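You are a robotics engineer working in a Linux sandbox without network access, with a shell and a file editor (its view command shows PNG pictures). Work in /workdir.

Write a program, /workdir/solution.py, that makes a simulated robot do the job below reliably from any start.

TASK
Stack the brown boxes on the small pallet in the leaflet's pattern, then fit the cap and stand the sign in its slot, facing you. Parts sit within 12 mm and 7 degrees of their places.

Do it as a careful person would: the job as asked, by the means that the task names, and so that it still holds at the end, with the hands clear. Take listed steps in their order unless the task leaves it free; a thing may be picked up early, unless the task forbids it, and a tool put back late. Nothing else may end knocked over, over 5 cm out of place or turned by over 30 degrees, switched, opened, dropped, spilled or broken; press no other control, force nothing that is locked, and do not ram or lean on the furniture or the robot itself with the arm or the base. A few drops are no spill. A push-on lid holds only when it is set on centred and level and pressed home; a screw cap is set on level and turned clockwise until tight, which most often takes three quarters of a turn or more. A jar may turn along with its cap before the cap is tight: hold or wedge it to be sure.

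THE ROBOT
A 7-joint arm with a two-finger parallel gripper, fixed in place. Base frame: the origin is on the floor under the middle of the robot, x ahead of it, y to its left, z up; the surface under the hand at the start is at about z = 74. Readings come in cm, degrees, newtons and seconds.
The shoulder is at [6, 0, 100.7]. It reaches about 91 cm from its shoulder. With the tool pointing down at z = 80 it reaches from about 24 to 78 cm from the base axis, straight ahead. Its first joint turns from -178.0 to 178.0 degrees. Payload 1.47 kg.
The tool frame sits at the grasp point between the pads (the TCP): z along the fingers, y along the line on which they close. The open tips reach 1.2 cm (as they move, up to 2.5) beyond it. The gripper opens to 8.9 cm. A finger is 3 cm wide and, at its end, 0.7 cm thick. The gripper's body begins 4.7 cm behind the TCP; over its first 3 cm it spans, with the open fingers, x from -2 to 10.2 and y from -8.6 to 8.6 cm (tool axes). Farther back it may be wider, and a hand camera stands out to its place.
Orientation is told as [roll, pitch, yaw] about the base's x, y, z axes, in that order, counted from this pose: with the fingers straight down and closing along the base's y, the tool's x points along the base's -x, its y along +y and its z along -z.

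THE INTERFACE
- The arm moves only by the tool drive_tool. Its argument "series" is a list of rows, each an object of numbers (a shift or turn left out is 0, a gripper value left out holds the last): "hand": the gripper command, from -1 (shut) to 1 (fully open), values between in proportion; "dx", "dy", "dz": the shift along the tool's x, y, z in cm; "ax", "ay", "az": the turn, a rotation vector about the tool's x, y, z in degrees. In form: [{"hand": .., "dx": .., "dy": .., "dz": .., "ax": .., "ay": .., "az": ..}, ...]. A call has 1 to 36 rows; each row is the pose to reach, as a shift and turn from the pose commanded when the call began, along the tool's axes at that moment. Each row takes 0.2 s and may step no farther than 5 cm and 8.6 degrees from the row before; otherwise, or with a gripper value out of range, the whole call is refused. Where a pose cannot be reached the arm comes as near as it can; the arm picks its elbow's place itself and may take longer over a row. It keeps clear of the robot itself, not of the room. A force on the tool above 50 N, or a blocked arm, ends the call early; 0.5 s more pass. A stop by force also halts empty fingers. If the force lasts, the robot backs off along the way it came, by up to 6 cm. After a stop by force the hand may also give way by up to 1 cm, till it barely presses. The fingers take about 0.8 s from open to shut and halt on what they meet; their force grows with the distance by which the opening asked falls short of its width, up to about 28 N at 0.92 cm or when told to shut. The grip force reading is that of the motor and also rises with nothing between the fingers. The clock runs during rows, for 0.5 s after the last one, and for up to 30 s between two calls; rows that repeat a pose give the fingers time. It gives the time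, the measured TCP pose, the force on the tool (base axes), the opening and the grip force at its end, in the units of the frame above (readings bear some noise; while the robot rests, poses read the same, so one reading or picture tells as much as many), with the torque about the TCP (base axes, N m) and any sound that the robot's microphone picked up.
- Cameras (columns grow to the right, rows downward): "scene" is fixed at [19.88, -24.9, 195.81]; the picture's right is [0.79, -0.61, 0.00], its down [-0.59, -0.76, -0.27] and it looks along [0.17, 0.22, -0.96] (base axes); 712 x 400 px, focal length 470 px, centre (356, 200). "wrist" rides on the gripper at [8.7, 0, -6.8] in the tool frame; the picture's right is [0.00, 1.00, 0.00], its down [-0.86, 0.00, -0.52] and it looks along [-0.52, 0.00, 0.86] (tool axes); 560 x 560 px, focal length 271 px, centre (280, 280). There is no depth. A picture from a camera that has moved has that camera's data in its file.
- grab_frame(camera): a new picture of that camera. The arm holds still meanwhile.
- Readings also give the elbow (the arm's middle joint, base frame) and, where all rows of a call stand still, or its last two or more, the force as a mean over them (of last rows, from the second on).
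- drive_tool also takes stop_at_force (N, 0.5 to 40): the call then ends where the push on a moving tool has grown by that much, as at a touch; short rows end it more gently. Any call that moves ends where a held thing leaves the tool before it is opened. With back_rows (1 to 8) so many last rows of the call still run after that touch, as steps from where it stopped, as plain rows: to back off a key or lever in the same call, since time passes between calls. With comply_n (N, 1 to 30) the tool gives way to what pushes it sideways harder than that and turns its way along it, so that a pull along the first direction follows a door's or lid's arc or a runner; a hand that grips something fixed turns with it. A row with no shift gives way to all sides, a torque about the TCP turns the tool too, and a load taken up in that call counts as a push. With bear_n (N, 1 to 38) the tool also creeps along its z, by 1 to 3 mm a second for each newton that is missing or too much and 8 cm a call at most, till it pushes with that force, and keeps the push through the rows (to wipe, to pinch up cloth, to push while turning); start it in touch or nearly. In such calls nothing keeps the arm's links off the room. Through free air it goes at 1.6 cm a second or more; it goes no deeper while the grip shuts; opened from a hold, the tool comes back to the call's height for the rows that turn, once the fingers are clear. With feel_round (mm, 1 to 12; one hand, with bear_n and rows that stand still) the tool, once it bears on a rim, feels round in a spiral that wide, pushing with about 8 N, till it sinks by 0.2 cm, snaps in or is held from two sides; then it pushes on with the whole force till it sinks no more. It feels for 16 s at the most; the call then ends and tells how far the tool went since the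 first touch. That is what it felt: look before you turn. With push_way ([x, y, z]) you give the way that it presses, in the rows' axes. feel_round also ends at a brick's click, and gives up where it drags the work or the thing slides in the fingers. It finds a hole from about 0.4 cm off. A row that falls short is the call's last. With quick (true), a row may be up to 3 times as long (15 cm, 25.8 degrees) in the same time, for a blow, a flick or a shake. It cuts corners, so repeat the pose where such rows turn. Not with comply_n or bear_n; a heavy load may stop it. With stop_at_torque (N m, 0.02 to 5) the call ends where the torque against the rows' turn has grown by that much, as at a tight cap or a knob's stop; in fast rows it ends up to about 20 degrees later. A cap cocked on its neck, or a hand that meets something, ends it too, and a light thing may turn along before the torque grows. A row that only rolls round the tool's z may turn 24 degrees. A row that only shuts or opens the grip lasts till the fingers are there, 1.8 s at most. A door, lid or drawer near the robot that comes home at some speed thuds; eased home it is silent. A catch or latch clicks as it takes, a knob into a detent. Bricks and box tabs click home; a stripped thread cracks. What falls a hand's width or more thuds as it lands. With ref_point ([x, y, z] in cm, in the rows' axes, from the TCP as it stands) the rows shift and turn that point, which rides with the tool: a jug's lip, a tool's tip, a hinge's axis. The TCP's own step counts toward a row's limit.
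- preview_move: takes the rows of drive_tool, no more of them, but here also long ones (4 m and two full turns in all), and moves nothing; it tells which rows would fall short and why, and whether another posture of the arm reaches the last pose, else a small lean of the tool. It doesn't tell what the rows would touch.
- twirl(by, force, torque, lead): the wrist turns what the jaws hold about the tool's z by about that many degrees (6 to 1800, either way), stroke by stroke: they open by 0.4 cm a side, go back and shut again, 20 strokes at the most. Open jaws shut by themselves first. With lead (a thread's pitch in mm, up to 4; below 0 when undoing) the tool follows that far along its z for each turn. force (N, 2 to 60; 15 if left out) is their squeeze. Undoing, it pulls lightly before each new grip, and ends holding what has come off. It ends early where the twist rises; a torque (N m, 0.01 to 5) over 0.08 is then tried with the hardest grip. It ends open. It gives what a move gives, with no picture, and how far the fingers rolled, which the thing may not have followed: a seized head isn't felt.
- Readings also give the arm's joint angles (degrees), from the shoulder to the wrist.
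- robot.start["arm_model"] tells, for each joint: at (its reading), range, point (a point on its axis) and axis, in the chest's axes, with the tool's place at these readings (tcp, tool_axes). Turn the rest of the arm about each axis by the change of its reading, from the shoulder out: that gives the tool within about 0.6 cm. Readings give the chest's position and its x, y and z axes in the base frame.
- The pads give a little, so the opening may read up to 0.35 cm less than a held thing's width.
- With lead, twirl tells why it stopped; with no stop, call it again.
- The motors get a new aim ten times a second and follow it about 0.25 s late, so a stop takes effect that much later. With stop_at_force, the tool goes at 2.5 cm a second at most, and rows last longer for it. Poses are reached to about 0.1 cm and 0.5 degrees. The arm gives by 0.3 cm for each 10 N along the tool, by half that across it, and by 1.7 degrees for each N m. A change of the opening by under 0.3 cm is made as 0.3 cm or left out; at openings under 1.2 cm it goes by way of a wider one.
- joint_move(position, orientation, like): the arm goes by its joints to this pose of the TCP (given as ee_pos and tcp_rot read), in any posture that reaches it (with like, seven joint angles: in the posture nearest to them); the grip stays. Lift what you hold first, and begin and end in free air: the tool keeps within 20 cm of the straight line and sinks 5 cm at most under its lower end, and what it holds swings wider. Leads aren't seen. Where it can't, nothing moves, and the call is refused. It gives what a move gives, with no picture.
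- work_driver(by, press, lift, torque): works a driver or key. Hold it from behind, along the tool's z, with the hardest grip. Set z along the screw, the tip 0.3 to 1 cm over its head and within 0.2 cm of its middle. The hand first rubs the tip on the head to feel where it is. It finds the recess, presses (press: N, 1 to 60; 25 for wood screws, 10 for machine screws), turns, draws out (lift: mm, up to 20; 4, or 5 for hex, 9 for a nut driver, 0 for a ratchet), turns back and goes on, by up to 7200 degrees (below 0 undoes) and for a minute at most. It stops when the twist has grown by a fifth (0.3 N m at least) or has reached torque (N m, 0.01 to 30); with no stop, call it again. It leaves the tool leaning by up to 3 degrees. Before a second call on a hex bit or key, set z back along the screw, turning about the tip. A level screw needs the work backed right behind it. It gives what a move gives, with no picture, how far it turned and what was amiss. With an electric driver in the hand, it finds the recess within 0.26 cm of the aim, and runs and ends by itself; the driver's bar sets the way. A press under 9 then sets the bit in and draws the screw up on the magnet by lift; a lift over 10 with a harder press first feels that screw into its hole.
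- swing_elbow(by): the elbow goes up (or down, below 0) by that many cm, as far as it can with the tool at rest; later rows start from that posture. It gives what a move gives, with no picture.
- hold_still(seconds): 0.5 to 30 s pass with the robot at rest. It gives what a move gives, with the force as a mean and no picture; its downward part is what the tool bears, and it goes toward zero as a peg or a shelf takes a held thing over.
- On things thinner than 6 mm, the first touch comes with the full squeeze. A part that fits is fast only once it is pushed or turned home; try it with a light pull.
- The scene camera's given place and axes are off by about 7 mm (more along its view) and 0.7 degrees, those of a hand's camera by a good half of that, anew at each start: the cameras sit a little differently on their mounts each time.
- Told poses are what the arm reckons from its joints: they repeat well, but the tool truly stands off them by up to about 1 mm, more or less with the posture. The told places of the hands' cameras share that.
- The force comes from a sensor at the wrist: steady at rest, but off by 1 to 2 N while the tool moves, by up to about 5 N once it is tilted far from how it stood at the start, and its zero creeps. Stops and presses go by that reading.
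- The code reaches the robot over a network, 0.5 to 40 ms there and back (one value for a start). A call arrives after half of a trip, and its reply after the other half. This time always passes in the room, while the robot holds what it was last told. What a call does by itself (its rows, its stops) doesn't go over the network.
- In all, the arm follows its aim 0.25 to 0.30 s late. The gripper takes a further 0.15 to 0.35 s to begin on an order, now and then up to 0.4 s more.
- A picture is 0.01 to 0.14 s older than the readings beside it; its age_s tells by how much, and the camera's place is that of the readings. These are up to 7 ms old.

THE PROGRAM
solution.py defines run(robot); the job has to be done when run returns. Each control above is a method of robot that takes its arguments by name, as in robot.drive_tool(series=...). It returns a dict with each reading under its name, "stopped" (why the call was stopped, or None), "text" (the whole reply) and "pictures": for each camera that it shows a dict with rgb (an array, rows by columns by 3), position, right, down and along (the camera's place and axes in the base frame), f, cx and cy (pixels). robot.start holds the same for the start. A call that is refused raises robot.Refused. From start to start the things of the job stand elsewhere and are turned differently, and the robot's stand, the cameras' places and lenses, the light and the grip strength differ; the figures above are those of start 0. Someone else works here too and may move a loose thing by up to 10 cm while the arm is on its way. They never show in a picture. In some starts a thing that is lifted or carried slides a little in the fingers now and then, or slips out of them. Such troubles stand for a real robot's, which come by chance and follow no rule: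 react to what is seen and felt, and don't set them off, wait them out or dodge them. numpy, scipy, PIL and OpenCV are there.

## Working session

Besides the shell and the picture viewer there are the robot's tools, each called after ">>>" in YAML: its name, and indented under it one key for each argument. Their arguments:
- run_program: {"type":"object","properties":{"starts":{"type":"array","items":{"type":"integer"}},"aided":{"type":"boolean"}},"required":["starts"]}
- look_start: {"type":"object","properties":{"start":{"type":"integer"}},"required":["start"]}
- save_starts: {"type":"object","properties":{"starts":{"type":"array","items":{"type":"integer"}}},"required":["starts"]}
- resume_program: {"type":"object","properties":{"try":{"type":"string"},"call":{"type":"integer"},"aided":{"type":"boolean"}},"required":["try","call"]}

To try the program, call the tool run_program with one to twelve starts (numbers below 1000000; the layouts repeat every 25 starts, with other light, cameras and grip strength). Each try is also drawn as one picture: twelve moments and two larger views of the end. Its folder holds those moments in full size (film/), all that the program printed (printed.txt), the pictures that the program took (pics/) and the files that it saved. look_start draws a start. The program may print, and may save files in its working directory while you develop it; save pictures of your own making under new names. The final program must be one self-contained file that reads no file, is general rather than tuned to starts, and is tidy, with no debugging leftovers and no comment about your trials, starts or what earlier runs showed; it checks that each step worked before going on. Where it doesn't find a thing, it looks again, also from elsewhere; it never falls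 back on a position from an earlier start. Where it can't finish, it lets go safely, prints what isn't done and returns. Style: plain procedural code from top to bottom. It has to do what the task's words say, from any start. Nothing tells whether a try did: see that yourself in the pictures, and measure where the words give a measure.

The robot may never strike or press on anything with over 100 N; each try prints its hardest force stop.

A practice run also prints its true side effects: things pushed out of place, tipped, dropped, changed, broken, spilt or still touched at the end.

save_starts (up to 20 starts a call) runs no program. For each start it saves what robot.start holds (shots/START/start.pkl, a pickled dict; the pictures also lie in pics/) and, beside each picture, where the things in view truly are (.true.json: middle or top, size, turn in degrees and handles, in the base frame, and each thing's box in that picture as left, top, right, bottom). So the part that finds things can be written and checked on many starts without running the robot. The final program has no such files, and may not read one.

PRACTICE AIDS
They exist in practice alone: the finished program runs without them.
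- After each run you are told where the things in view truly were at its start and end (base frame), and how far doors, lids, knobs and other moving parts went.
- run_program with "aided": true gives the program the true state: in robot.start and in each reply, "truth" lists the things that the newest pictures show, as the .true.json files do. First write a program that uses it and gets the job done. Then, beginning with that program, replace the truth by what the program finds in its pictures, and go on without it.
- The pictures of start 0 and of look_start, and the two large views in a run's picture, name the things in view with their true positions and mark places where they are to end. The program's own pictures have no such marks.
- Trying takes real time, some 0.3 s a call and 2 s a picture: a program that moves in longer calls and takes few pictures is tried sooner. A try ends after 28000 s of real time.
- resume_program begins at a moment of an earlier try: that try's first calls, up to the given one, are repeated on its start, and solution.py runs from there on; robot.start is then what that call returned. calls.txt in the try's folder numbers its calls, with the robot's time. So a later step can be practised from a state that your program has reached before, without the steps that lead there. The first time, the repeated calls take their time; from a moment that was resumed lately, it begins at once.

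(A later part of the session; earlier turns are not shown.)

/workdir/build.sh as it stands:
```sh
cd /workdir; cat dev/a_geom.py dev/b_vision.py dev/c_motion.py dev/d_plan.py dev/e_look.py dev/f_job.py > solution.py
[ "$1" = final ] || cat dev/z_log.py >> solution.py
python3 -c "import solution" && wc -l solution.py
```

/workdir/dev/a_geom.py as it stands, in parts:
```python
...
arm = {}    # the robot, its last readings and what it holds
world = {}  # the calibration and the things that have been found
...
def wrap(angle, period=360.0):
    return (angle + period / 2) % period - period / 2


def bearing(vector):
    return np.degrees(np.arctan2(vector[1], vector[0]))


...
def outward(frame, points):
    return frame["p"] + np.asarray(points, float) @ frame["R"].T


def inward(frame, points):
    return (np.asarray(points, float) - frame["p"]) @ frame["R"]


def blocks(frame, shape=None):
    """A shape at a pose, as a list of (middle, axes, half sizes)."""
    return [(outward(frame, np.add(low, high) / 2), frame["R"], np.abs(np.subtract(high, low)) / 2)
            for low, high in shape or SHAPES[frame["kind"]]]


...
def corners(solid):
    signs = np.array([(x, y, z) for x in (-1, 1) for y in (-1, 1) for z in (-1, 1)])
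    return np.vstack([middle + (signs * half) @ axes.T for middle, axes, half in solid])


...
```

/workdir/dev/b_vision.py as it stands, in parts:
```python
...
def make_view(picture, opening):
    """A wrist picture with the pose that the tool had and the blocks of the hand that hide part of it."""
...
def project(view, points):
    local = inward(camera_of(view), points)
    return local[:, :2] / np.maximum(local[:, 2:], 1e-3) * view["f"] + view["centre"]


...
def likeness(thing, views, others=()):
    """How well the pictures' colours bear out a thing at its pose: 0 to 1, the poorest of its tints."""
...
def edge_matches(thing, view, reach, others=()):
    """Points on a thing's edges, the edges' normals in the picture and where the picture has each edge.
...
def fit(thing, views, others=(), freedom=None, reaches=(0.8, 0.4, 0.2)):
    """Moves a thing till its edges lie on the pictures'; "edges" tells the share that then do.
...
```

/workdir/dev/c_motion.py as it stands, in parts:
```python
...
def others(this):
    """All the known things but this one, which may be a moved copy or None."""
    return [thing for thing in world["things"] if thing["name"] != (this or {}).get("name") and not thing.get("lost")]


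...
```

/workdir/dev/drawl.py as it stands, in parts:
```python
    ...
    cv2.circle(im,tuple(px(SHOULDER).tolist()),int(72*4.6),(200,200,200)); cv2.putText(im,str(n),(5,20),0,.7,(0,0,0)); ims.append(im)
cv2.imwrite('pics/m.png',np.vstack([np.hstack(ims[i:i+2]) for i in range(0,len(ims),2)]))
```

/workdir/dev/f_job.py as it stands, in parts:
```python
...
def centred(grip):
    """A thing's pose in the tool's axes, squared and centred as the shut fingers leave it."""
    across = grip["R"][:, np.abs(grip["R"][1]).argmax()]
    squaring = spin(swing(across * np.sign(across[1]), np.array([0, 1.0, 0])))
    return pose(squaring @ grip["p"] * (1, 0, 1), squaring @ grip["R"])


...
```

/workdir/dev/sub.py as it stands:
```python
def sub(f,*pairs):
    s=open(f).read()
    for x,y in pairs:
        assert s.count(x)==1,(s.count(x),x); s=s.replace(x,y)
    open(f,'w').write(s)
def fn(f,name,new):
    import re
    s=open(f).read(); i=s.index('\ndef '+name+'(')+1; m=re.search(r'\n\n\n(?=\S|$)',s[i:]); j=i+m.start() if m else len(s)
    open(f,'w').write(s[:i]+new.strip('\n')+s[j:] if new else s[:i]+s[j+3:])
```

```bash
cd /workdir && python3 - <<'EOF'
import sys; sys.path.insert(0,'dev')
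from sub import *
sub('dev/f_job.py',('squaring @ grip["R"])','squaring @ grip["R"], kind=grip["kind"])'))
EOF
sh build.sh; wc -l dev/[a-f]_*.py; cut -c1-170 runs/008_start0/log.txt | head -48
```

```text
1269 solution.py
  184 dev/a_geom.py
  376 dev/b_vision.py
  190 dev/c_motion.py
  163 dev/d_plan.py
   72 dev/e_look.py
  225 dev/f_job.py
 1210 total
   # 1 drive 1  t 0.8 [42.58, 29.55, 103.29] [0.0, 0.0, 0.0] F [-0.1, 0.0, -0.2] w 8.88 [  38   -2    0  108    0   74 -141]  
   # 2 joint 0  t 4.3 [43.37, 30.11, 111.67] [-0.2, 29.9, -141.1] F [-0.3, -0.2, -0.2] w 8.88 [ 38 -22   1 126   1  46  -1]  
   # 3 drive 12  t 7.2 [22.41, 45.21, 111.61] [0.3, 29.9, -110.0] F [-0.3, -0.2, 0.2] w 8.88 [ 53 -22  14 125   8  47  -6]  
   # 4 pic 1
   # 5 drive 13  t 10.4 [45.21, 27.61, 111.64] [0.0, 29.9, -144.9] F [-0.4, 0.0, 0.0] w 8.88 [ 36 -22   0 126   0  46   0]  
   # 6 pic 2
   # 7 drive 13  t 13.6 [53.94, 0.04, 111.64] [-0.3, 30.2, 180.0] F [-0.3, -0.3, 0.0] w 8.88 [ 18 -23 -15 126  -9  46   7]  
   # 8 pic 3
   # 9 drive 13  t 16.8 [45.13, -27.41, 111.75] [0.0, 29.8, 144.9] F [0.1, -0.1, -0.1] w 8.88 [ -3 -25 -26 125 -18  49  13]  
   # 10 pic 4
   # 11 drive 13  t 20.0 [22.38, -45.05, 111.8] [-0.1, 30.4, 110.2] F [0.1, 0.1, 0.0] w 8.88 [-23 -30 -38 125 -28  51  20]  
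   # 12 pic 5
   # 13 drive 26  t 33.5 [50.8, -4.78, 96.71] [0.1, 0.2, 53.2] F [-0.1, 0.0, 0.1] w 8.88 [ -6  -3   0 121   0  63 121]  
   # 14 pic 6
   # 15 drive 25  t 39.0 [41.61, -4.13, 94.71] [-0.3, 25.0, 172.9] F [-0.2, -0.2, -0.1] w 8.88 [  8 -40 -17 162 -20  32  14]  
   # 16 pic 7
   # 17 drive 26  t 44.8 [51.93, -8.64, 96.4] [0.1, 9.9, -66.7] F [0.0, -0.1, 0.1] w 8.88 [  46    9  -64  111   17   72 -138]  
   # 18 pic 8
survey -> mount [ 0.03 -0.34 -0.51] 
     pallet0 [50.06 -5.03 77.  ] -90.0 up [0. 0. 1.] s 0.77 e 0.77
     cap1 [ 54.83 -26.11  76.4 ] 90.8 up [0. 0. 1.] s 0.71 e 0.98
     bell2 [ 35.28 -33.09  76.6 ] 7.3 up [0. 0. 1.] s 0.96 e 0.99
     bell3 [53.38 46.31 76.6 ] 4.1 up [0. 0. 1.] s 0.93 e 0.96
     bell4 [34.61 41.39 76.6 ] 76.5 up [0. 0. 1.] s 0.93 e 0.98
     bell5 [73.02  3.28 76.6 ] 31.1 up [0. 0. 1.] s 0.92 e 0.94
     lamp6 [32.03  5.97 76.1 ] 67.7 up [0. 0. 1.] s 0.95 e 0.99
     lamp7 [ 32.89 -18.93  76.1 ] 145.2 up [0. 0. 1.] s 0.95 e 0.99
     lamp8 [37.09 30.53 76.1 ] 176.7 up [0. 0. 1.] s 0.91 e 0.96
     lamp9 [ 55.98 -55.41  76.1 ] 151.8 up [0. 0. 1.] s 0.84 e 0.95
     pad10 [ 40.72 -45.82  75.6 ] 100.5 up [0. 0. 1.] s 0.96 e 0.99
     pad11 [66.74 18.17 75.6 ] 163.7 up [0. 0. 1.] s 0.92 e 0.96
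     pad12 [57.03 33.75 75.6 ] 141.4 up [0. 0. 1.] s 0.92 e 0.94
     pad13 [38.95 18.44 75.6 ] 156.8 up [0. 0. 1.] s 0.88 e 0.97
     sign14 [ 54.14 -45.56  82.6 ] -0.1 up [0. 0. 1.] s 0.71 e 0.64
     holder15 [ 54.14 -45.56  74.  ] -0.1 up [0. 0. 1.] s 0.00 e 0.00
     leaflet16 [ 71.19 -27.77  74.  ] -104.0 up [ 0.   -0.47  0.88] s 0.80 e 0.85
pick_up bell5 [73.02  3.28 76.6 ] 31.1 up [0. 0. 1.] s 0.92 e 0.94 grip [0.   0.   2.36] [28.27  0.   -0.    0.  ] open 7.0
   # 19 drive 1  t 56.7 [51.93, -8.64, 96.4] [0.1, 9.9, -66.7] F [-0.1, -0.1, 0.1] w 7.0 [  46    9  -64  111   17   72 -137]  
   # 20 drive 20  t 61.3 [72.9, 3.36, 87.89] [0.2, -0.1, -148.6] F [0.1, -0.1, 0.1] w 7.0 [ 32  58 -56  63  46  79 -48]  
   # 21 pic 9
refind 
refind -> True bell5 [72.96  3.23 76.6 ] 31.0 up [0. 0. 1.] s 0.99 e 1.00 moved [-0.06 -0.06  0.  ] miss 0.09 ERR [-0.04 -0.07  0.  ] 0 tilt 0
   # 22 drive 7  t 63.3 [72.86, 3.29, 83.49] [-0.1, -0.2, -149.0] F [0.0, 0.0, 0.0] w 7.0 [ 32  61 -54  66  47  75 -49]  
   # 23 drive 11 {'stop_at_force': 4.0} t 66.1 [72.95, 3.27, 78.94] [0.2, 0.4, -149.0] F [-0.1, 0.1, 0.2] w 7.0 [ 33  64 -53  68  50  70 -50]  
   # 24 drive 1  t 68.0 [72.95, 3.29, 78.95] [0.2, 0.4, -149.0] F [0.0, -0.1, 0.2] w 4.92 [ 33  64 -53  68  50  70 -50]  
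   # 25 drive 5  t 69.5 [72.94, 3.26, 81.9] [0.2, 0.4, -149.0] F [-0.1, 0.2, -1.2] w 4.92 [ 33  62 -54  67  48  72 -50]  
set_down bell [ 52.67 -10.63  79.6 ] 0.0 up [0. 0. 1.] s 0.00 e 0.00
Traceback (most recent call last):
```

>>> run_program:
  starts: [0]
  aided: true

```text
start 0: the program ran to its end; ended at 683 s after 374 calls; force stops 0; side effects: none; picture: runs/009_start0/film.png
truly, at the start (base frame, cm): bell box middle [73.0, 3.3, 76.6], turned -149.0 degrees; bell box middle [53.4, 46.3, 76.6], turned -176.0 degrees; bell box middle [35.2, -33.1, 76.6], turned 7.0 degrees; bell box middle [34.6, 41.4, 76.6], turned -104.0 degrees; lamp box middle [32.0, 6.0, 76.1], turned -112.0 degrees; lamp box middle [37.1, 30.6, 76.1], turned -3.0 degrees; lamp box middle [32.8, -18.9, 76.1], turned 145.0 degrees; lamp box middle [55.9, -55.4, 76.1], turned -28.0 degrees; pad box middle [38.9, 18.5, 75.6], turned -23.0 degrees; pad box middle [66.7, 18.2, 75.6], turned -16.0 degrees; pad box middle [57.0, 33.7, 75.6], turned 141.0 degrees; pad box middle [40.6, -45.8, 75.6], turned 100.0 degrees; pallet cap middle [54.7, -26.1, 76.3], turned -89.0 degrees; header sign middle [54.0, -45.5, 78.5], turned 0.0 degrees; small pallet middle [50.0, -5.0, 75.5], turned -90.0 degrees
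truly, at the end (base frame, cm): bell box middle [52.7, -10.7, 79.6], turned -180.0 degrees; bell box middle [44.4, -7.7, 79.6], turned -90.0 degrees; bell box middle [47.5, 0.6, 79.6], turned -180.0 degrees; lamp box middle [44.5, -2.6, 84.3], turned 90.0 degrees; lamp box middle [47.5, -10.6, 84.3], turned -180.0 degrees; pallet cap middle [50.1, -5.1, 89.7], turned -90.0 degrees; header sign middle [54.0, -45.5, 78.5], turned 0.0 degrees
the pad slipped out of the fingers
the sign is not where it was
the sign was not found
the sign was not found
the sign was not found
the sign was not found
the sign was not found
calls 374 pics 98 cpu 33
```

```bash
cd /workdir && cat > lg.sh <<'EOF'
grep -v -E '^   #|^refind $|^check_grip $|^     ' runs/$1/log.txt | sed -e 's/up \[ *-\?0\. *-\?0\. *1\.\] //; s/s 0.00 e 0.00//; s/  */ /g'
EOF
sh lg.sh 009_start0 | grep -v set_down | cut -c1-150
```

```text
survey -> mount [ 0.03 -0.35 -0.5 ] 
pick_up bell5 [73.02 3.28 76.6 ] 31.0 s 0.91 e 0.92 grip [0. 0. 2.36] [28.22 0. -0. 0. ] open 7.0
refind -> True bell5 [72.95 3.22 76.6 ] 31.0 s 0.98 e 0.98 moved [-0.07 -0.06 0. ] miss 0.10 ERR [-0.05 -0.08 0. ] 0 tilt 0
check_grip -> [-0.03 0. 0.12] [ 0. -0.22 0. ] ERR [ 0.01 -0. -0.16] 0 tilt 0
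refind -> True bell5 [ 52.09 -10.58 79.6 ] 0.3 s 0.64 e 0.48 moved [-0.58 0.04 0. ] miss 0.59 ERR [-0.61 0.02 0. ] 0 tilt 0
pick_up bell5 [ 52.09 -10.58 79.6 ] 0.3 s 0.64 e 0.48 grip [0. 0. 2.36] [13.28 0. -0. 0. ] open 7.0
refind -> True bell5 [ 52.21 -10.59 79.6 ] 0.3 s 0.68 e 0.52 moved [ 0.12 -0.01 0. ] miss 0.13 ERR [-0.49 0.01 0. ] 0 tilt 0
check_grip -> [ 0.41 -0. 0.11] [ 0. -0.5 -0. ] ERR [-0.08 0. -0.07] 0 tilt 0
refind -> True bell5 [ 52.22 -10.68 79.6 ] 0.2 s 0.69 e 0.53 moved [-0.44 -0.05 0. ] miss 0.46 ERR [-0.48 0.02 0. ] 0 tilt 0
pick_up bell3 [53.38 46.31 76.6 ] 4.1 s 0.94 e 0.97 grip [0. 0. 2.36] [-40.29 0. -0. 0. ] open 7.0
refind -> True bell3 [53.33 46.26 76.6 ] 4.2 s 0.98 e 0.99 moved [-0.05 -0.05 0. ] miss 0.08 ERR [-0.07 -0.04 0. ] 0 tilt 0
check_grip -> [-0.06 -0. 0.17] [ 0. -0.61 -0. ] ERR [ 0.05 0.12 -0.14] 0 tilt 0
refind -> True bell3 [55.67 -2.58 79.6 ] -89.9 s 0.84 e 0.75 moved [ 0.01 -0.15 0. ] miss 0.15 ERR [ 0.07 -0.08 0. ] 0 tilt 0
pick_up bell4 [34.61 41.39 76.6 ] 76.5 s 0.93 e 0.98 grip [0. 0. 2.36] [21.1 0. -0. 0. ] open 7.0
refind -> True bell4 [34.62 41.29 76.6 ] 76.4 s 0.98 e 0.99 moved [ 0.01 -0.1 0. ] miss 0.10 ERR [ 0.02 -0.11 0. ] 0 tilt 0
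check_grip -> [-0.07 0. 0.15] [ 0. -0.49 -0. ] ERR [-0.06 -0.01 -0.13] 0 tilt 0
refind -> True bell4 [47.57 0.6 79.6 ] 0.2 s 0.83 e 0.71 moved [0.11 0.03 0. ] miss 0.13 ERR [0.07 0. 0. ] 0 tilt 0
pick_up bell2 [ 35.28 -33.1 76.6 ] 7.3 s 0.96 e 0.99 grip [-1.9 -0. 2.36] [57.89 0. -0. 0. ] open 7.0
refind -> True bell2 [ 35.22 -33.12 76.6 ] 7.2 s 0.98 e 0.99 moved [-0.06 -0.03 0. ] miss 0.08 ERR [ 0.02 -0.02 0. ] 0 tilt 0
check_grip -> [-0.03 0. 0.07] [-0. 0.1 -0. ] ERR [ 0.05 0.04 -0.1 ] 0 tilt 0
refind -> True bell2 [44.43 -7.36 79.6 ] -90.0 s 0.91 e 0.86 moved [-0.03 0.27 0. ] miss 0.28 ERR [0.03 0.34 0. ] 0 tilt 0
pick_up lamp9 [ 55.99 -55.42 76.1 ] 151.8 s 0.84 e 0.95 grip [0.22 0. 1.93] [ 19.8 4.07 -11.29 0. ] open 7.0
refind -> True lamp9 [ 55.99 -55.41 76.1 ] 151.6 s 0.93 e 0.89 moved [-0. 0. 0.] miss 0.02 ERR [ 0.09 -0.01 0. ] -0 tilt 0
check_grip -> [0.02 0. 0.25] [-0. 0.79 0. ] ERR [ 0.14 -0.05 -0.18] 0 tilt 0
refind -> True lamp9 [52.21 0.56 84.3 ] -179.7 s 0.74 e 0.62 moved [-0.44 -0.01 0. ] miss 0.45 ERR [-0.39 -0.04 0. ] 0 tilt 0
pick_up lamp9 [52.21 0.56 84.3 ] -179.7 s 0.74 e 0.62 grip [0. 0. 1.86] [-0.42 0. -0. 0. ] open 7.0
refind -> True lamp9 [52.71 0.55 84.3 ] -179.8 s 0.81 e 0.67 moved [ 0.5 -0.02 0. ] miss 0.50 ERR [ 0.11 -0.05 0. ] 0 tilt 0
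check_grip -> [-0.2 0. 0.15] [-0. -0.61 0. ] ERR [-0.1 -0.06 -0.2 ] 0 tilt 0
refind -> True lamp9 [52.74 0.56 84.3 ] -179.9 s 0.86 e 0.77 moved [ 0.09 -0.01 0. ] miss 0.09 ERR [ 0.04 -0.04 0. ] 0 tilt 0
pick_up lamp8 [37.09 30.53 76.1 ] 176.8 s 0.92 e 0.96 grip [0. 0. 1.86] [-47.72 0. -0. 0. ] open 7.0
refind -> True lamp8 [37.06 30.48 76.1 ] 176.8 s 0.97 e 0.98 moved [-0.03 -0.05 0. ] miss 0.06 ERR [-0.04 -0.12 0. ] -0 tilt 0
check_grip -> [-0.09 0. 0.3 ] [ 0. -0.59 -0. ] ERR [ 0. 0.06 -0.11] 0 tilt 0
refind -> True lamp8 [55.7 -7.76 84.3 ] 90.0 s 0.92 e 0.89 moved [ 0.04 -0.13 0. ] miss 0.14 ERR [ 0. -0.06 0. ] 0 tilt 0
pick_up lamp7 [ 32.89 -18.93 76.1 ] 145.1 s 0.95 e 0.98 grip [0. 0. 1.86] [ 0.29 0. -0. 0. ] open 7.0
refind -> True lamp7 [ 32.8 -18.9 76.1] 145.2 s 0.98 e 0.98 moved [-0.08 0.03 0. ] miss 0.09 ERR [0. 0. 0.] 0 tilt 0
check_grip -> [-0.02 0. 0.12] [-0. -0.54 -0. ] ERR [-0.05 0. -0.14] 0 tilt 0
refind -> True lamp7 [ 47.56 -10.62 84.3 ] 179.9 s 0.95 e 0.92 moved [0.09 0.01 0. ] miss 0.10 ERR [ 0.06 -0.02 0. ] -0 tilt 0
pick_up lamp6 [32.03 5.97 76.1 ] 67.7 s 0.95 e 0.99 grip [1.9 0. 1.86] [51.59 0. -0. 0. ] open 7.0
refind -> True lamp6 [32.01 5.9 76.1 ] 67.9 s 0.98 e 0.99 moved [-0.01 -0.07 0. ] miss 0.08 ERR [ 0.01 -0.1 0. ] -0 tilt 0
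check_grip -> [-0.14 -0. 0.19] [-0. -0.08 0. ] ERR [ 0.08 0.09 -0.23] 0 tilt 0
refind -> True lamp6 [44.51 -2.65 84.3 ] -90.2 s 0.96 e 0.98 moved [ 0.05 -0.22 0. ] miss 0.24 ERR [ 0.01 -0.05 0. ] -0 tilt 0
pick_up pad11 [66.74 18.17 75.6 ] 163.7 s 0.92 e 0.96 grip [0. 0. 1.36] [-32.92 0. -0. 0. ] open 7.0
refind -> True pad11 [66.64 18.16 75.6 ] 163.8 s 0.98 e 1.00 moved [-0.09 -0.01 0. ] miss 0.10 ERR [-0.06 -0.04 0. ] -0 tilt 0
check_grip -> [-0.21 0. 0.28] [-0. -1.34 -0. ] ERR [-0.18 -0.04 -0.31] 0 tilt 0
refind -> True pad11 [ 52.85 -10.66 88. ] 180.0 s 0.85 e 0.74 moved [ 0.19 -0.03 0. ] miss 0.19 ERR [-0.05 -0.06 0. ] -0 tilt 0
pick_up pad12 [57.03 33.75 75.6 ] 141.4 s 0.92 e 0.94 grip [0. 0. 1.36] [-72.09 0. -0. 0. ] open 7.0
refind -> True pad12 [56.97 33.76 75.6 ] 141.3 s 0.98 e 1.00 moved [-0.07 0.01 0. ] miss 0.08 ERR [-0.03 0.06 0. ] 0 tilt 0
TROUBLE the pad slipped out of the fingers
search pad12 [ 56.95 33.8 101.71] 141.5 s 0.98 e 1.00
search -> pad12 [57.1 33.83 75.6 ] 141.9 s 0.93 e 0.91 ERR [-0. 0.03 0. ] -0 tilt 0
pick_up pad12 [57.1 33.83 75.6 ] 141.9 s 0.93 e 0.91 grip [0. 0. 1.36] [-71.66 0. -0. 0. ] open 7.0
refind -> True pad12 [57.07 33.88 75.6 ] 141.9 s 0.98 e 0.99 moved [-0.03 0.04 0. ] miss 0.05 ERR [-0.03 0.08 0. ] -0 tilt 0
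check_grip -> [-0.14 0. 0.98] [-0. 0.01 -0. ] ERR [ 0.07 0.22 -0.5 ] 0 tilt 0
refind -> True pad12 [55.64 -2.72 88. ] 90.1 s 0.91 e 0.88 moved [-0.02 -0.3 0. ] miss 0.30 ERR [ 0.04 -0.02 0. ] 0 tilt 0
pick_up pad10 [ 40.71 -45.81 75.6 ] 100.5 s 0.96 e 1.00 grip [ 1.9 -0. 1.36] [-27.51 0. -0. 0. ] open 7.0
refind -> True pad10 [ 40.69 -45.71 75.6 ] 100.5 s 0.98 e 1.00 moved [-0.02 0.1 0. ] miss 0.11 ERR [0.09 0.09 0. ] 0 tilt 0
check_grip -> [0.01 0. 0.18] [ 0. -1.31 -0. ] ERR [-0.04 -0.03 -0.22] -0 tilt 1
refind -> True pad10 [47.52 0.53 88. ] 179.9 s 0.94 e 0.92 moved [ 0.06 -0.04 0. ] miss 0.09 ERR [ 0.02 -0.07 0. ] -0 tilt 0
pick_up pad13 [38.95 18.44 75.6 ] 156.8 s 0.83 e 0.88 grip [ 1.9 -0. 1.36] [-54.76 0. -0. 0. ] open 7.0
refind -> True pad13 [38.87 18.43 75.6 ] 156.7 s 0.99 e 1.00 moved [-0.09 -0.01 0. ] miss 0.10 ERR [-0.03 -0.07 0. ] -0 tilt 0
check_grip -> [-0.03 0. 0.16] [ 0. -1.02 -0. ] ERR [ 0.06 0.05 -0.09] -1 tilt 0
refind -> True pad13 [44.49 -7.69 88. ] 90.5 s 0.90 e 0.84 moved [ 0.03 -0.06 0. ] miss 0.11 ERR [0.09 0.01 0. ] -0 tilt 0
pick_up cap1 [ 54.83 -26.11 76.4 ] 90.8 s 0.70 e 0.98 grip [0. 0. 3.04] [-61.06 0. -0. 0. ] open 4.5
refind -> True cap1 [ 54.82 -26.11 76.4 ] 90.9 s 0.98 e 1.00 moved [-0.01 -0. 0. ] miss 0.03 ERR [ 0.12 -0.01 0.03] -0 tilt 0
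check_grip -> [-0.02 -0. -0.08] [-0. 0.22 0. ] ERR [0.09 0.02 0.07] 0 tilt 1
refind -> True cap1 [50.11 -5.12 89.9 ] 90.2 s 0.91 e 0.87 moved [-0.04 -0.04 0. ] miss 0.08 ERR [ 0.01 -0.02 0.12] 0 tilt 0
pick_up sign14 [ 54.15 -45.56 82.6 ] -0.1 s 0.73 e 0.64 grip [ 0. 0. -0.04] [43.35 0. -0. 0. ] open 2.4
refind -> False sign14 [ 54.15 -45.56 82.6 ] -0.1 s 0.73 e 0.64 moved [0. 0. 0.] miss 0.00 ERR [ 0.15 -0.06 0. ] -0 tilt 0
TROUBLE the sign is not where it was
search sign14 [ 54.15 -45.56 82.6 ] -0.1 s 0.73 e 0.64
TROUBLE the sign was not found
search sign14 [ 54.15 -45.56 82.6 ] -0.1 s 0.73 e 0.64
TROUBLE the sign was not found
search sign14 [ 54.15 -45.56 82.6 ] -0.1 s 0.73 e 0.64
TROUBLE the sign was not found
search sign14 [ 54.15 -45.56 82.6 ] -0.1 s 0.73 e 0.64
TROUBLE the sign was not found
search sign14 [ 54.15 -45.56 82.6 ] -0.1 s 0.73 e 0.64
TROUBLE the sign was not found
```

View /workdir/runs/009_start0/film.png

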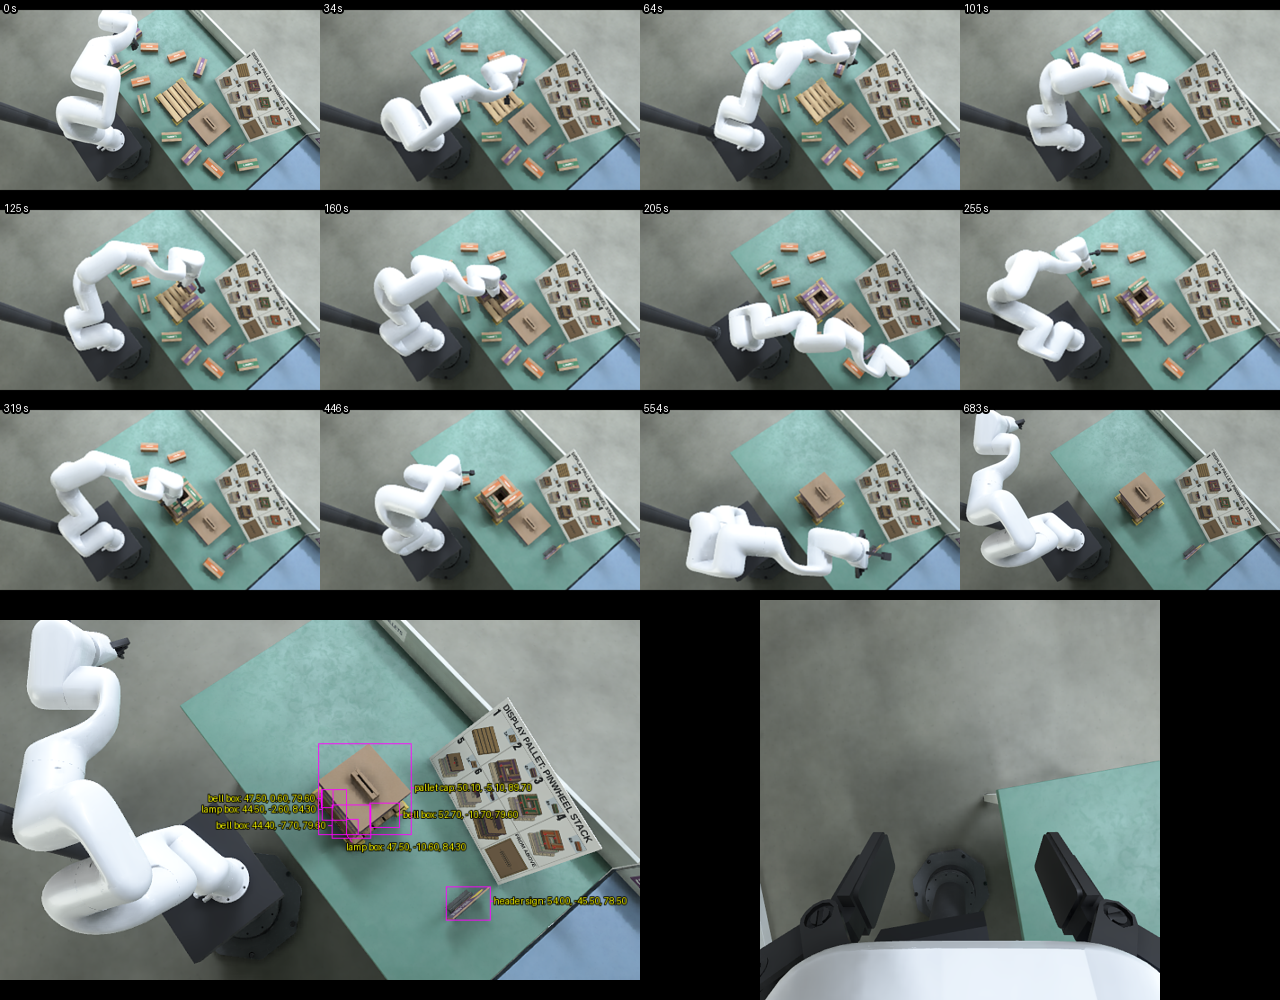

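```bash
cd /workdir && grep -n -B12 -A3 'TROUBLE the pad' runs/009_start0/log.txt | cut -c1-210; grep -A22 -m1 set_down runs/009_start0/log.txt | cut -c1-150 | grep '#' | head -11; grep -B8 -m1 'TROUBLE the sign' runs/009_start0/log.txt | grep pic; grep -B2 'refind -> True lamp9' runs/009_start0/log.txt | grep pic
cat > dev/tl.py <<'EOF'
import sys,pickle,time,glob,json
exec(''.join(open('dev/'+f+'.py').read() for f in ('a_geom','b_vision','c_motion','d_plan','e_look','f_job')))
np.set_printoptions(precision=2,suppress=True,linewidth=200)
NM={'bell':'bell box','lamp':'lamp box','pad':'pad box','pallet':'small pallet','cap':'pallet cap','sign':'header sign','leaflet':'leaflet'}
def load(run,n):
    global T
    d=pickle.load(open(f'runs/{run}/v{n:03d}.pkl','rb')); world.clear(); world.update(d['world']); arm.update(d['arm']); T=d['truth']
    return make_view(d['pic'],d['w'])
def err(t):
    c=[x for x in T or [] if x['name']==NM.get(t['kind'])]
    if not c: return np.full(4,np.nan)
    pts=inward(t,corners(blocks(t))); m=outward(t,(pts.min(0)+pts.max(0))/2)
    x=min(c,key=lambda x:np.linalg.norm(x['centre']-m))
    return np.r_[m-x['centre'],wrap(bearing(t['R'][:,0])-x['yaw'],180)]
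def draw(view,t,oth=(),size=640,reach=0.3,pad=25):
    q=project(view,corners(blocks(t))).clip(0,560); c=(q.min(0)+q.max(0))/2; h=(q.max(0)-q.min(0)).max()/2+pad; s=size/(2*h)
    M=np.array([[s,0,-s*(c[0]-h)],[0,s,-s*(c[1]-h)]])
    im=cv2.warpAffine((view['rgb']-8).clip(0,255).astype(np.uint8),M,(size,size),flags=cv2.INTER_CUBIC)
    if reach:
      P,N,Tg,n=edge_matches(t,view,reach,oth)
      for a,b in zip(project(view,P),Tg):
        cv2.circle(im,tuple((M@np.r_[b,1]).round().astype(int).tolist()),2,(0,255,255),-1); cv2.circle(im,tuple((M@np.r_[a,1]).round().astype(int).tolist()),1,(255,0,0),-1)
    return im
def save(ims,cols=2):
    while len(ims)%cols: ims.append(ims[0]*0)
    cv2.imwrite('pics/m.png',np.vstack([np.hstack(ims[i:i+cols]) for i in range(0,len(ims),cols)])[...,::-1])
EOF
cat > t.py <<'EOF'
exec(open('dev/tl.py').read())
ims=[]
for n,i in ((11,5),(10,5),(26,9),(60,14),(61,14),(59,1)):
    v=load('009_start0',n); t=world['things'][i]; ims.append(draw(v,t,others(t),520))
save(ims,3)
EOF
python3 t.py
```

```text
304-   # 197 drive 1  t 352.9 [52.71, -10.57, 98.5] [0.0, 1.7, -179.8] F [0.0, -0.2, 0.2] w 7.04 [ 71  26 -96 113  29  70 -35]  
305-   # 198 drive 21  t 357.6 [56.9, 33.8, 85.85] [0.2, 0.1, 141.5] F [0.3, -0.3, 0.1] w 7.04 [ 80  58 -70  85  56  76  43]  
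306-   # 199 pic 42
307-refind 
308-refind -> True pad12 [56.97 33.76 75.6 ] 141.3 up [0. 0. 1.] s 0.98 e 1.00 moved [-0.07  0.01  0.  ] miss 0.08 ERR [-0.03  0.06  0.  ] 0 tilt 0
309-   # 200 drive 7  t 359.6 [56.99, 33.86, 81.42] [-0.1, 0.0, 140.9] F [0.2, -0.3, 0.2] w 7.04 [ 79  61 -67  87  58  71  42]  
310-   # 201 drive 10 {'stop_at_force': 4.0} t 362.2 [56.92, 33.81, 77.01] [-0.1, 0.0, 141.4] F [0.2, -0.1, 0.2] w 7.04 [ 78  65 -64  88  62  68  40]  
311-   # 202 drive 1  t 364.2 [56.92, 33.81, 77.05] [-0.2, -0.1, 141.5] F [0.2, -0.2, 0.4] w 4.8 [ 78  65 -64  88  62  68  40]  
312-   # 203 drive 5  t 365.8 [56.91, 33.78, 80.01] [-0.2, 0.0, 141.5] F [0.1, -0.3, -0.1] w 4.8 [ 79  62 -66  88  59  70  41]  
313-set_down pad [55.66 -2.43 88.  ] 90.0 up [0. 0. 1.] s 0.00 e 0.00
314-   # 204 drive 18  t 367.2 [56.94, 33.92, 95.09] [0.2, 0.2, 141.6] F [0.1, -0.1, 0.1] w 3.6 [ 78  53 -75  77  50  86  46] stopped in row 5: the held thing left the tool; the commanded pose is  
315-   # 205 drive 4  t 368.6 [56.91, 33.86, 103.16] [0.2, 0.1, 141.5] F [0.0, -0.2, 0.4] w 0.0 [ 72  48 -74  65  46  96  50]  
316:TROUBLE the pad slipped out of the fingers
317-   # 206 drive 3  t 369.7 [56.93, 33.9, 108.14] [0.2, 0.2, 141.5] F [0.3, -0.3, 0.2] w 0.0 [ 65  47 -72  51  46 104  53]  
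318-search pad12 [ 56.95  33.8  101.71] 141.5 up [-0.  0.  1.] s 0.98 e 1.00
319-   # 207 drive 1  t 371.5 [56.93, 33.9, 108.15] [0.2, 0.1, 141.5] F [0.2, -0.2, 0.2] w 8.88 [ 65  47 -72  51  46 104  53]  
   # 26 drive 13  t 73.5 [53.1, -11.05, 89.67] [-0.1, 0.2, -179.9] F [0.1, 0.0, -1.0] w 4.92 [ 60  37 -84 118  42  64 -43]  
   # 27 pic 10
   # 28 drive 2  t 74.5 [53.14, -11.06, 88.64] [0.2, 0.6, -179.8] F [-0.1, 0.2, -0.9] w 4.92 [ 60  38 -83 119  44  63 -44]  
   # 29 drive 14 {'stop_at_force': 4.0} t 77.9 [53.12, -11.13, 82.55] [0.1, 0.5, 179.7] F [0.0, 0.0, -0.9] w 4.92 [ 54  41 -73 121  49  56 -47]  
   # 30 drive 2 {'stop_at_force': 6} t 78.9 [52.72, -10.6, 82.5] [0.1, 0.5, -179.8] F [0.0, 0.0, -1.1] w 4.92 [ 56  41 -75 122  50  56 -48]  
   # 31 drive 14 {'stop_at_force': 4.0} t 80.8 [52.71, -10.59, 82.01] [0.0, 0.3, -179.9] F [-0.4, -0.1, 0.3] w 4.92 [ 55  42 -74 122  50  56 -48] stop
   # 32 drive 1  t 81.9 [52.64, -10.55, 82.03] [0.0, 0.3, -179.9] F [-0.1, -0.2, 0.3] w 6.16 [ 55  41 -74 122  50  56 -48]  
   # 33 drive 4  t 83.3 [52.7, -10.57, 91.05] [0.0, 0.3, -179.8] F [-0.2, 0.0, 0.0] w 6.16 [ 64  36 -87 118  41  66 -42]  
   # 34 pic 11
   # 35 drive 1  t 84.5 [52.7, -10.58, 91.05] [-0.1, 0.3, -179.8] F [-0.1, 0.1, 0.1] w 6.96 [ 64  36 -87 118  41  66 -42]  
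   # 36 drive 6  t 86.3 [52.03, -10.44, 90.92] [0.3, 0.0, -179.8] F [0.0, 0.0, 0.2] w 6.96 [ 65  36 -88 120  40  66 -42]  
pick_up sign14 [ 54.15 -45.56  82.6 ] -0.1 up [0. 0. 1.] s 0.73 e 0.64 grip [ 0.    0.   -0.04] [43.35  0.   -0.    0.  ] open 2.4
   # 278 pic 57
   # 280 pic 58
   # 102 pic 24
   # 115 pic 26
   # 118 pic 27
   # 131 pic 29
```

View /workdir/pics/m.png

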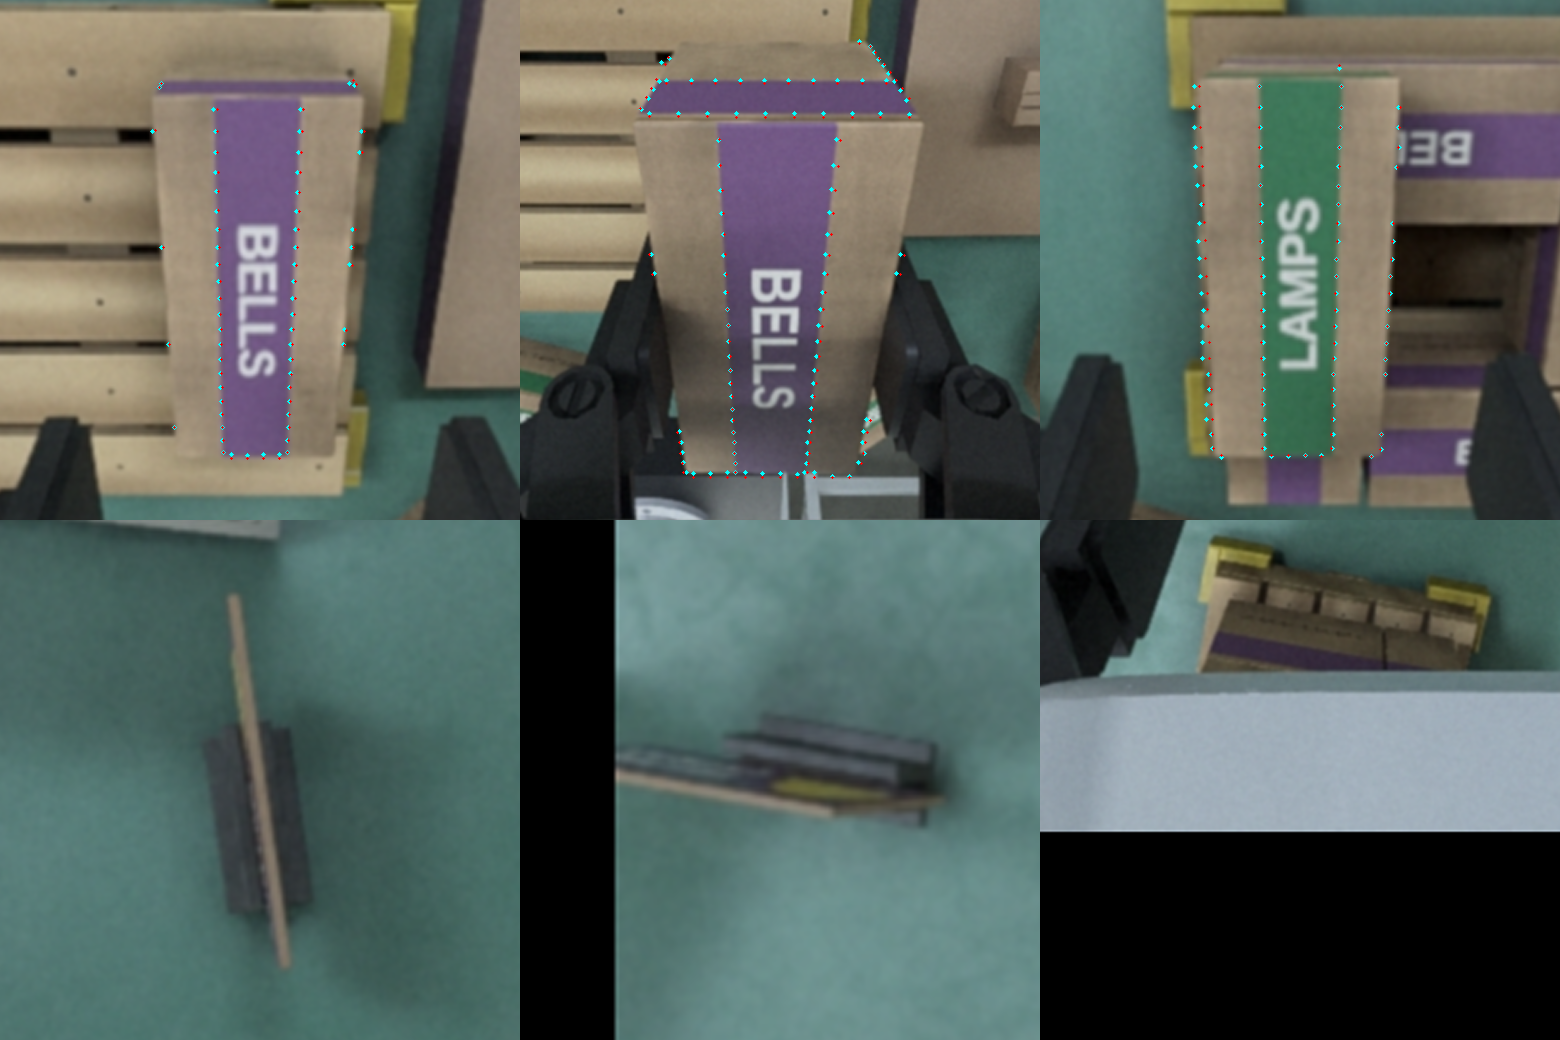

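```bash
cd /workdir && cat > t.py <<'EOF'
exec(open('dev/tl.py').read())
V=[load('009_start0',n) for n in (57,58)]
t=fit(world['things'][14],V,others(world['things'][14])); print(t,likeness(t,V,others(t)),err(t))
ims=[draw(v,t,others(t),520) for v in V]
v=load('009_start0',56); t=world['things'][1]; ims.append(draw(v,t,others(t),520))
save(ims,3)
EOF
python3 t.py
```

```text
{'p': array([ 54.06, -45.54,  82.6 ]), 'R': array([[ 1., -0.,  0.],
       [ 0.,  1.,  0.],
       [ 0.,  0.,  1.]]), 'kind': 'sign', 'edges': 0.5776699029126213, 'score': 0.7319969747933365, 'name': 14} 0.6374448559664193 [ 0.06 -0.04  0.    0.19]
```

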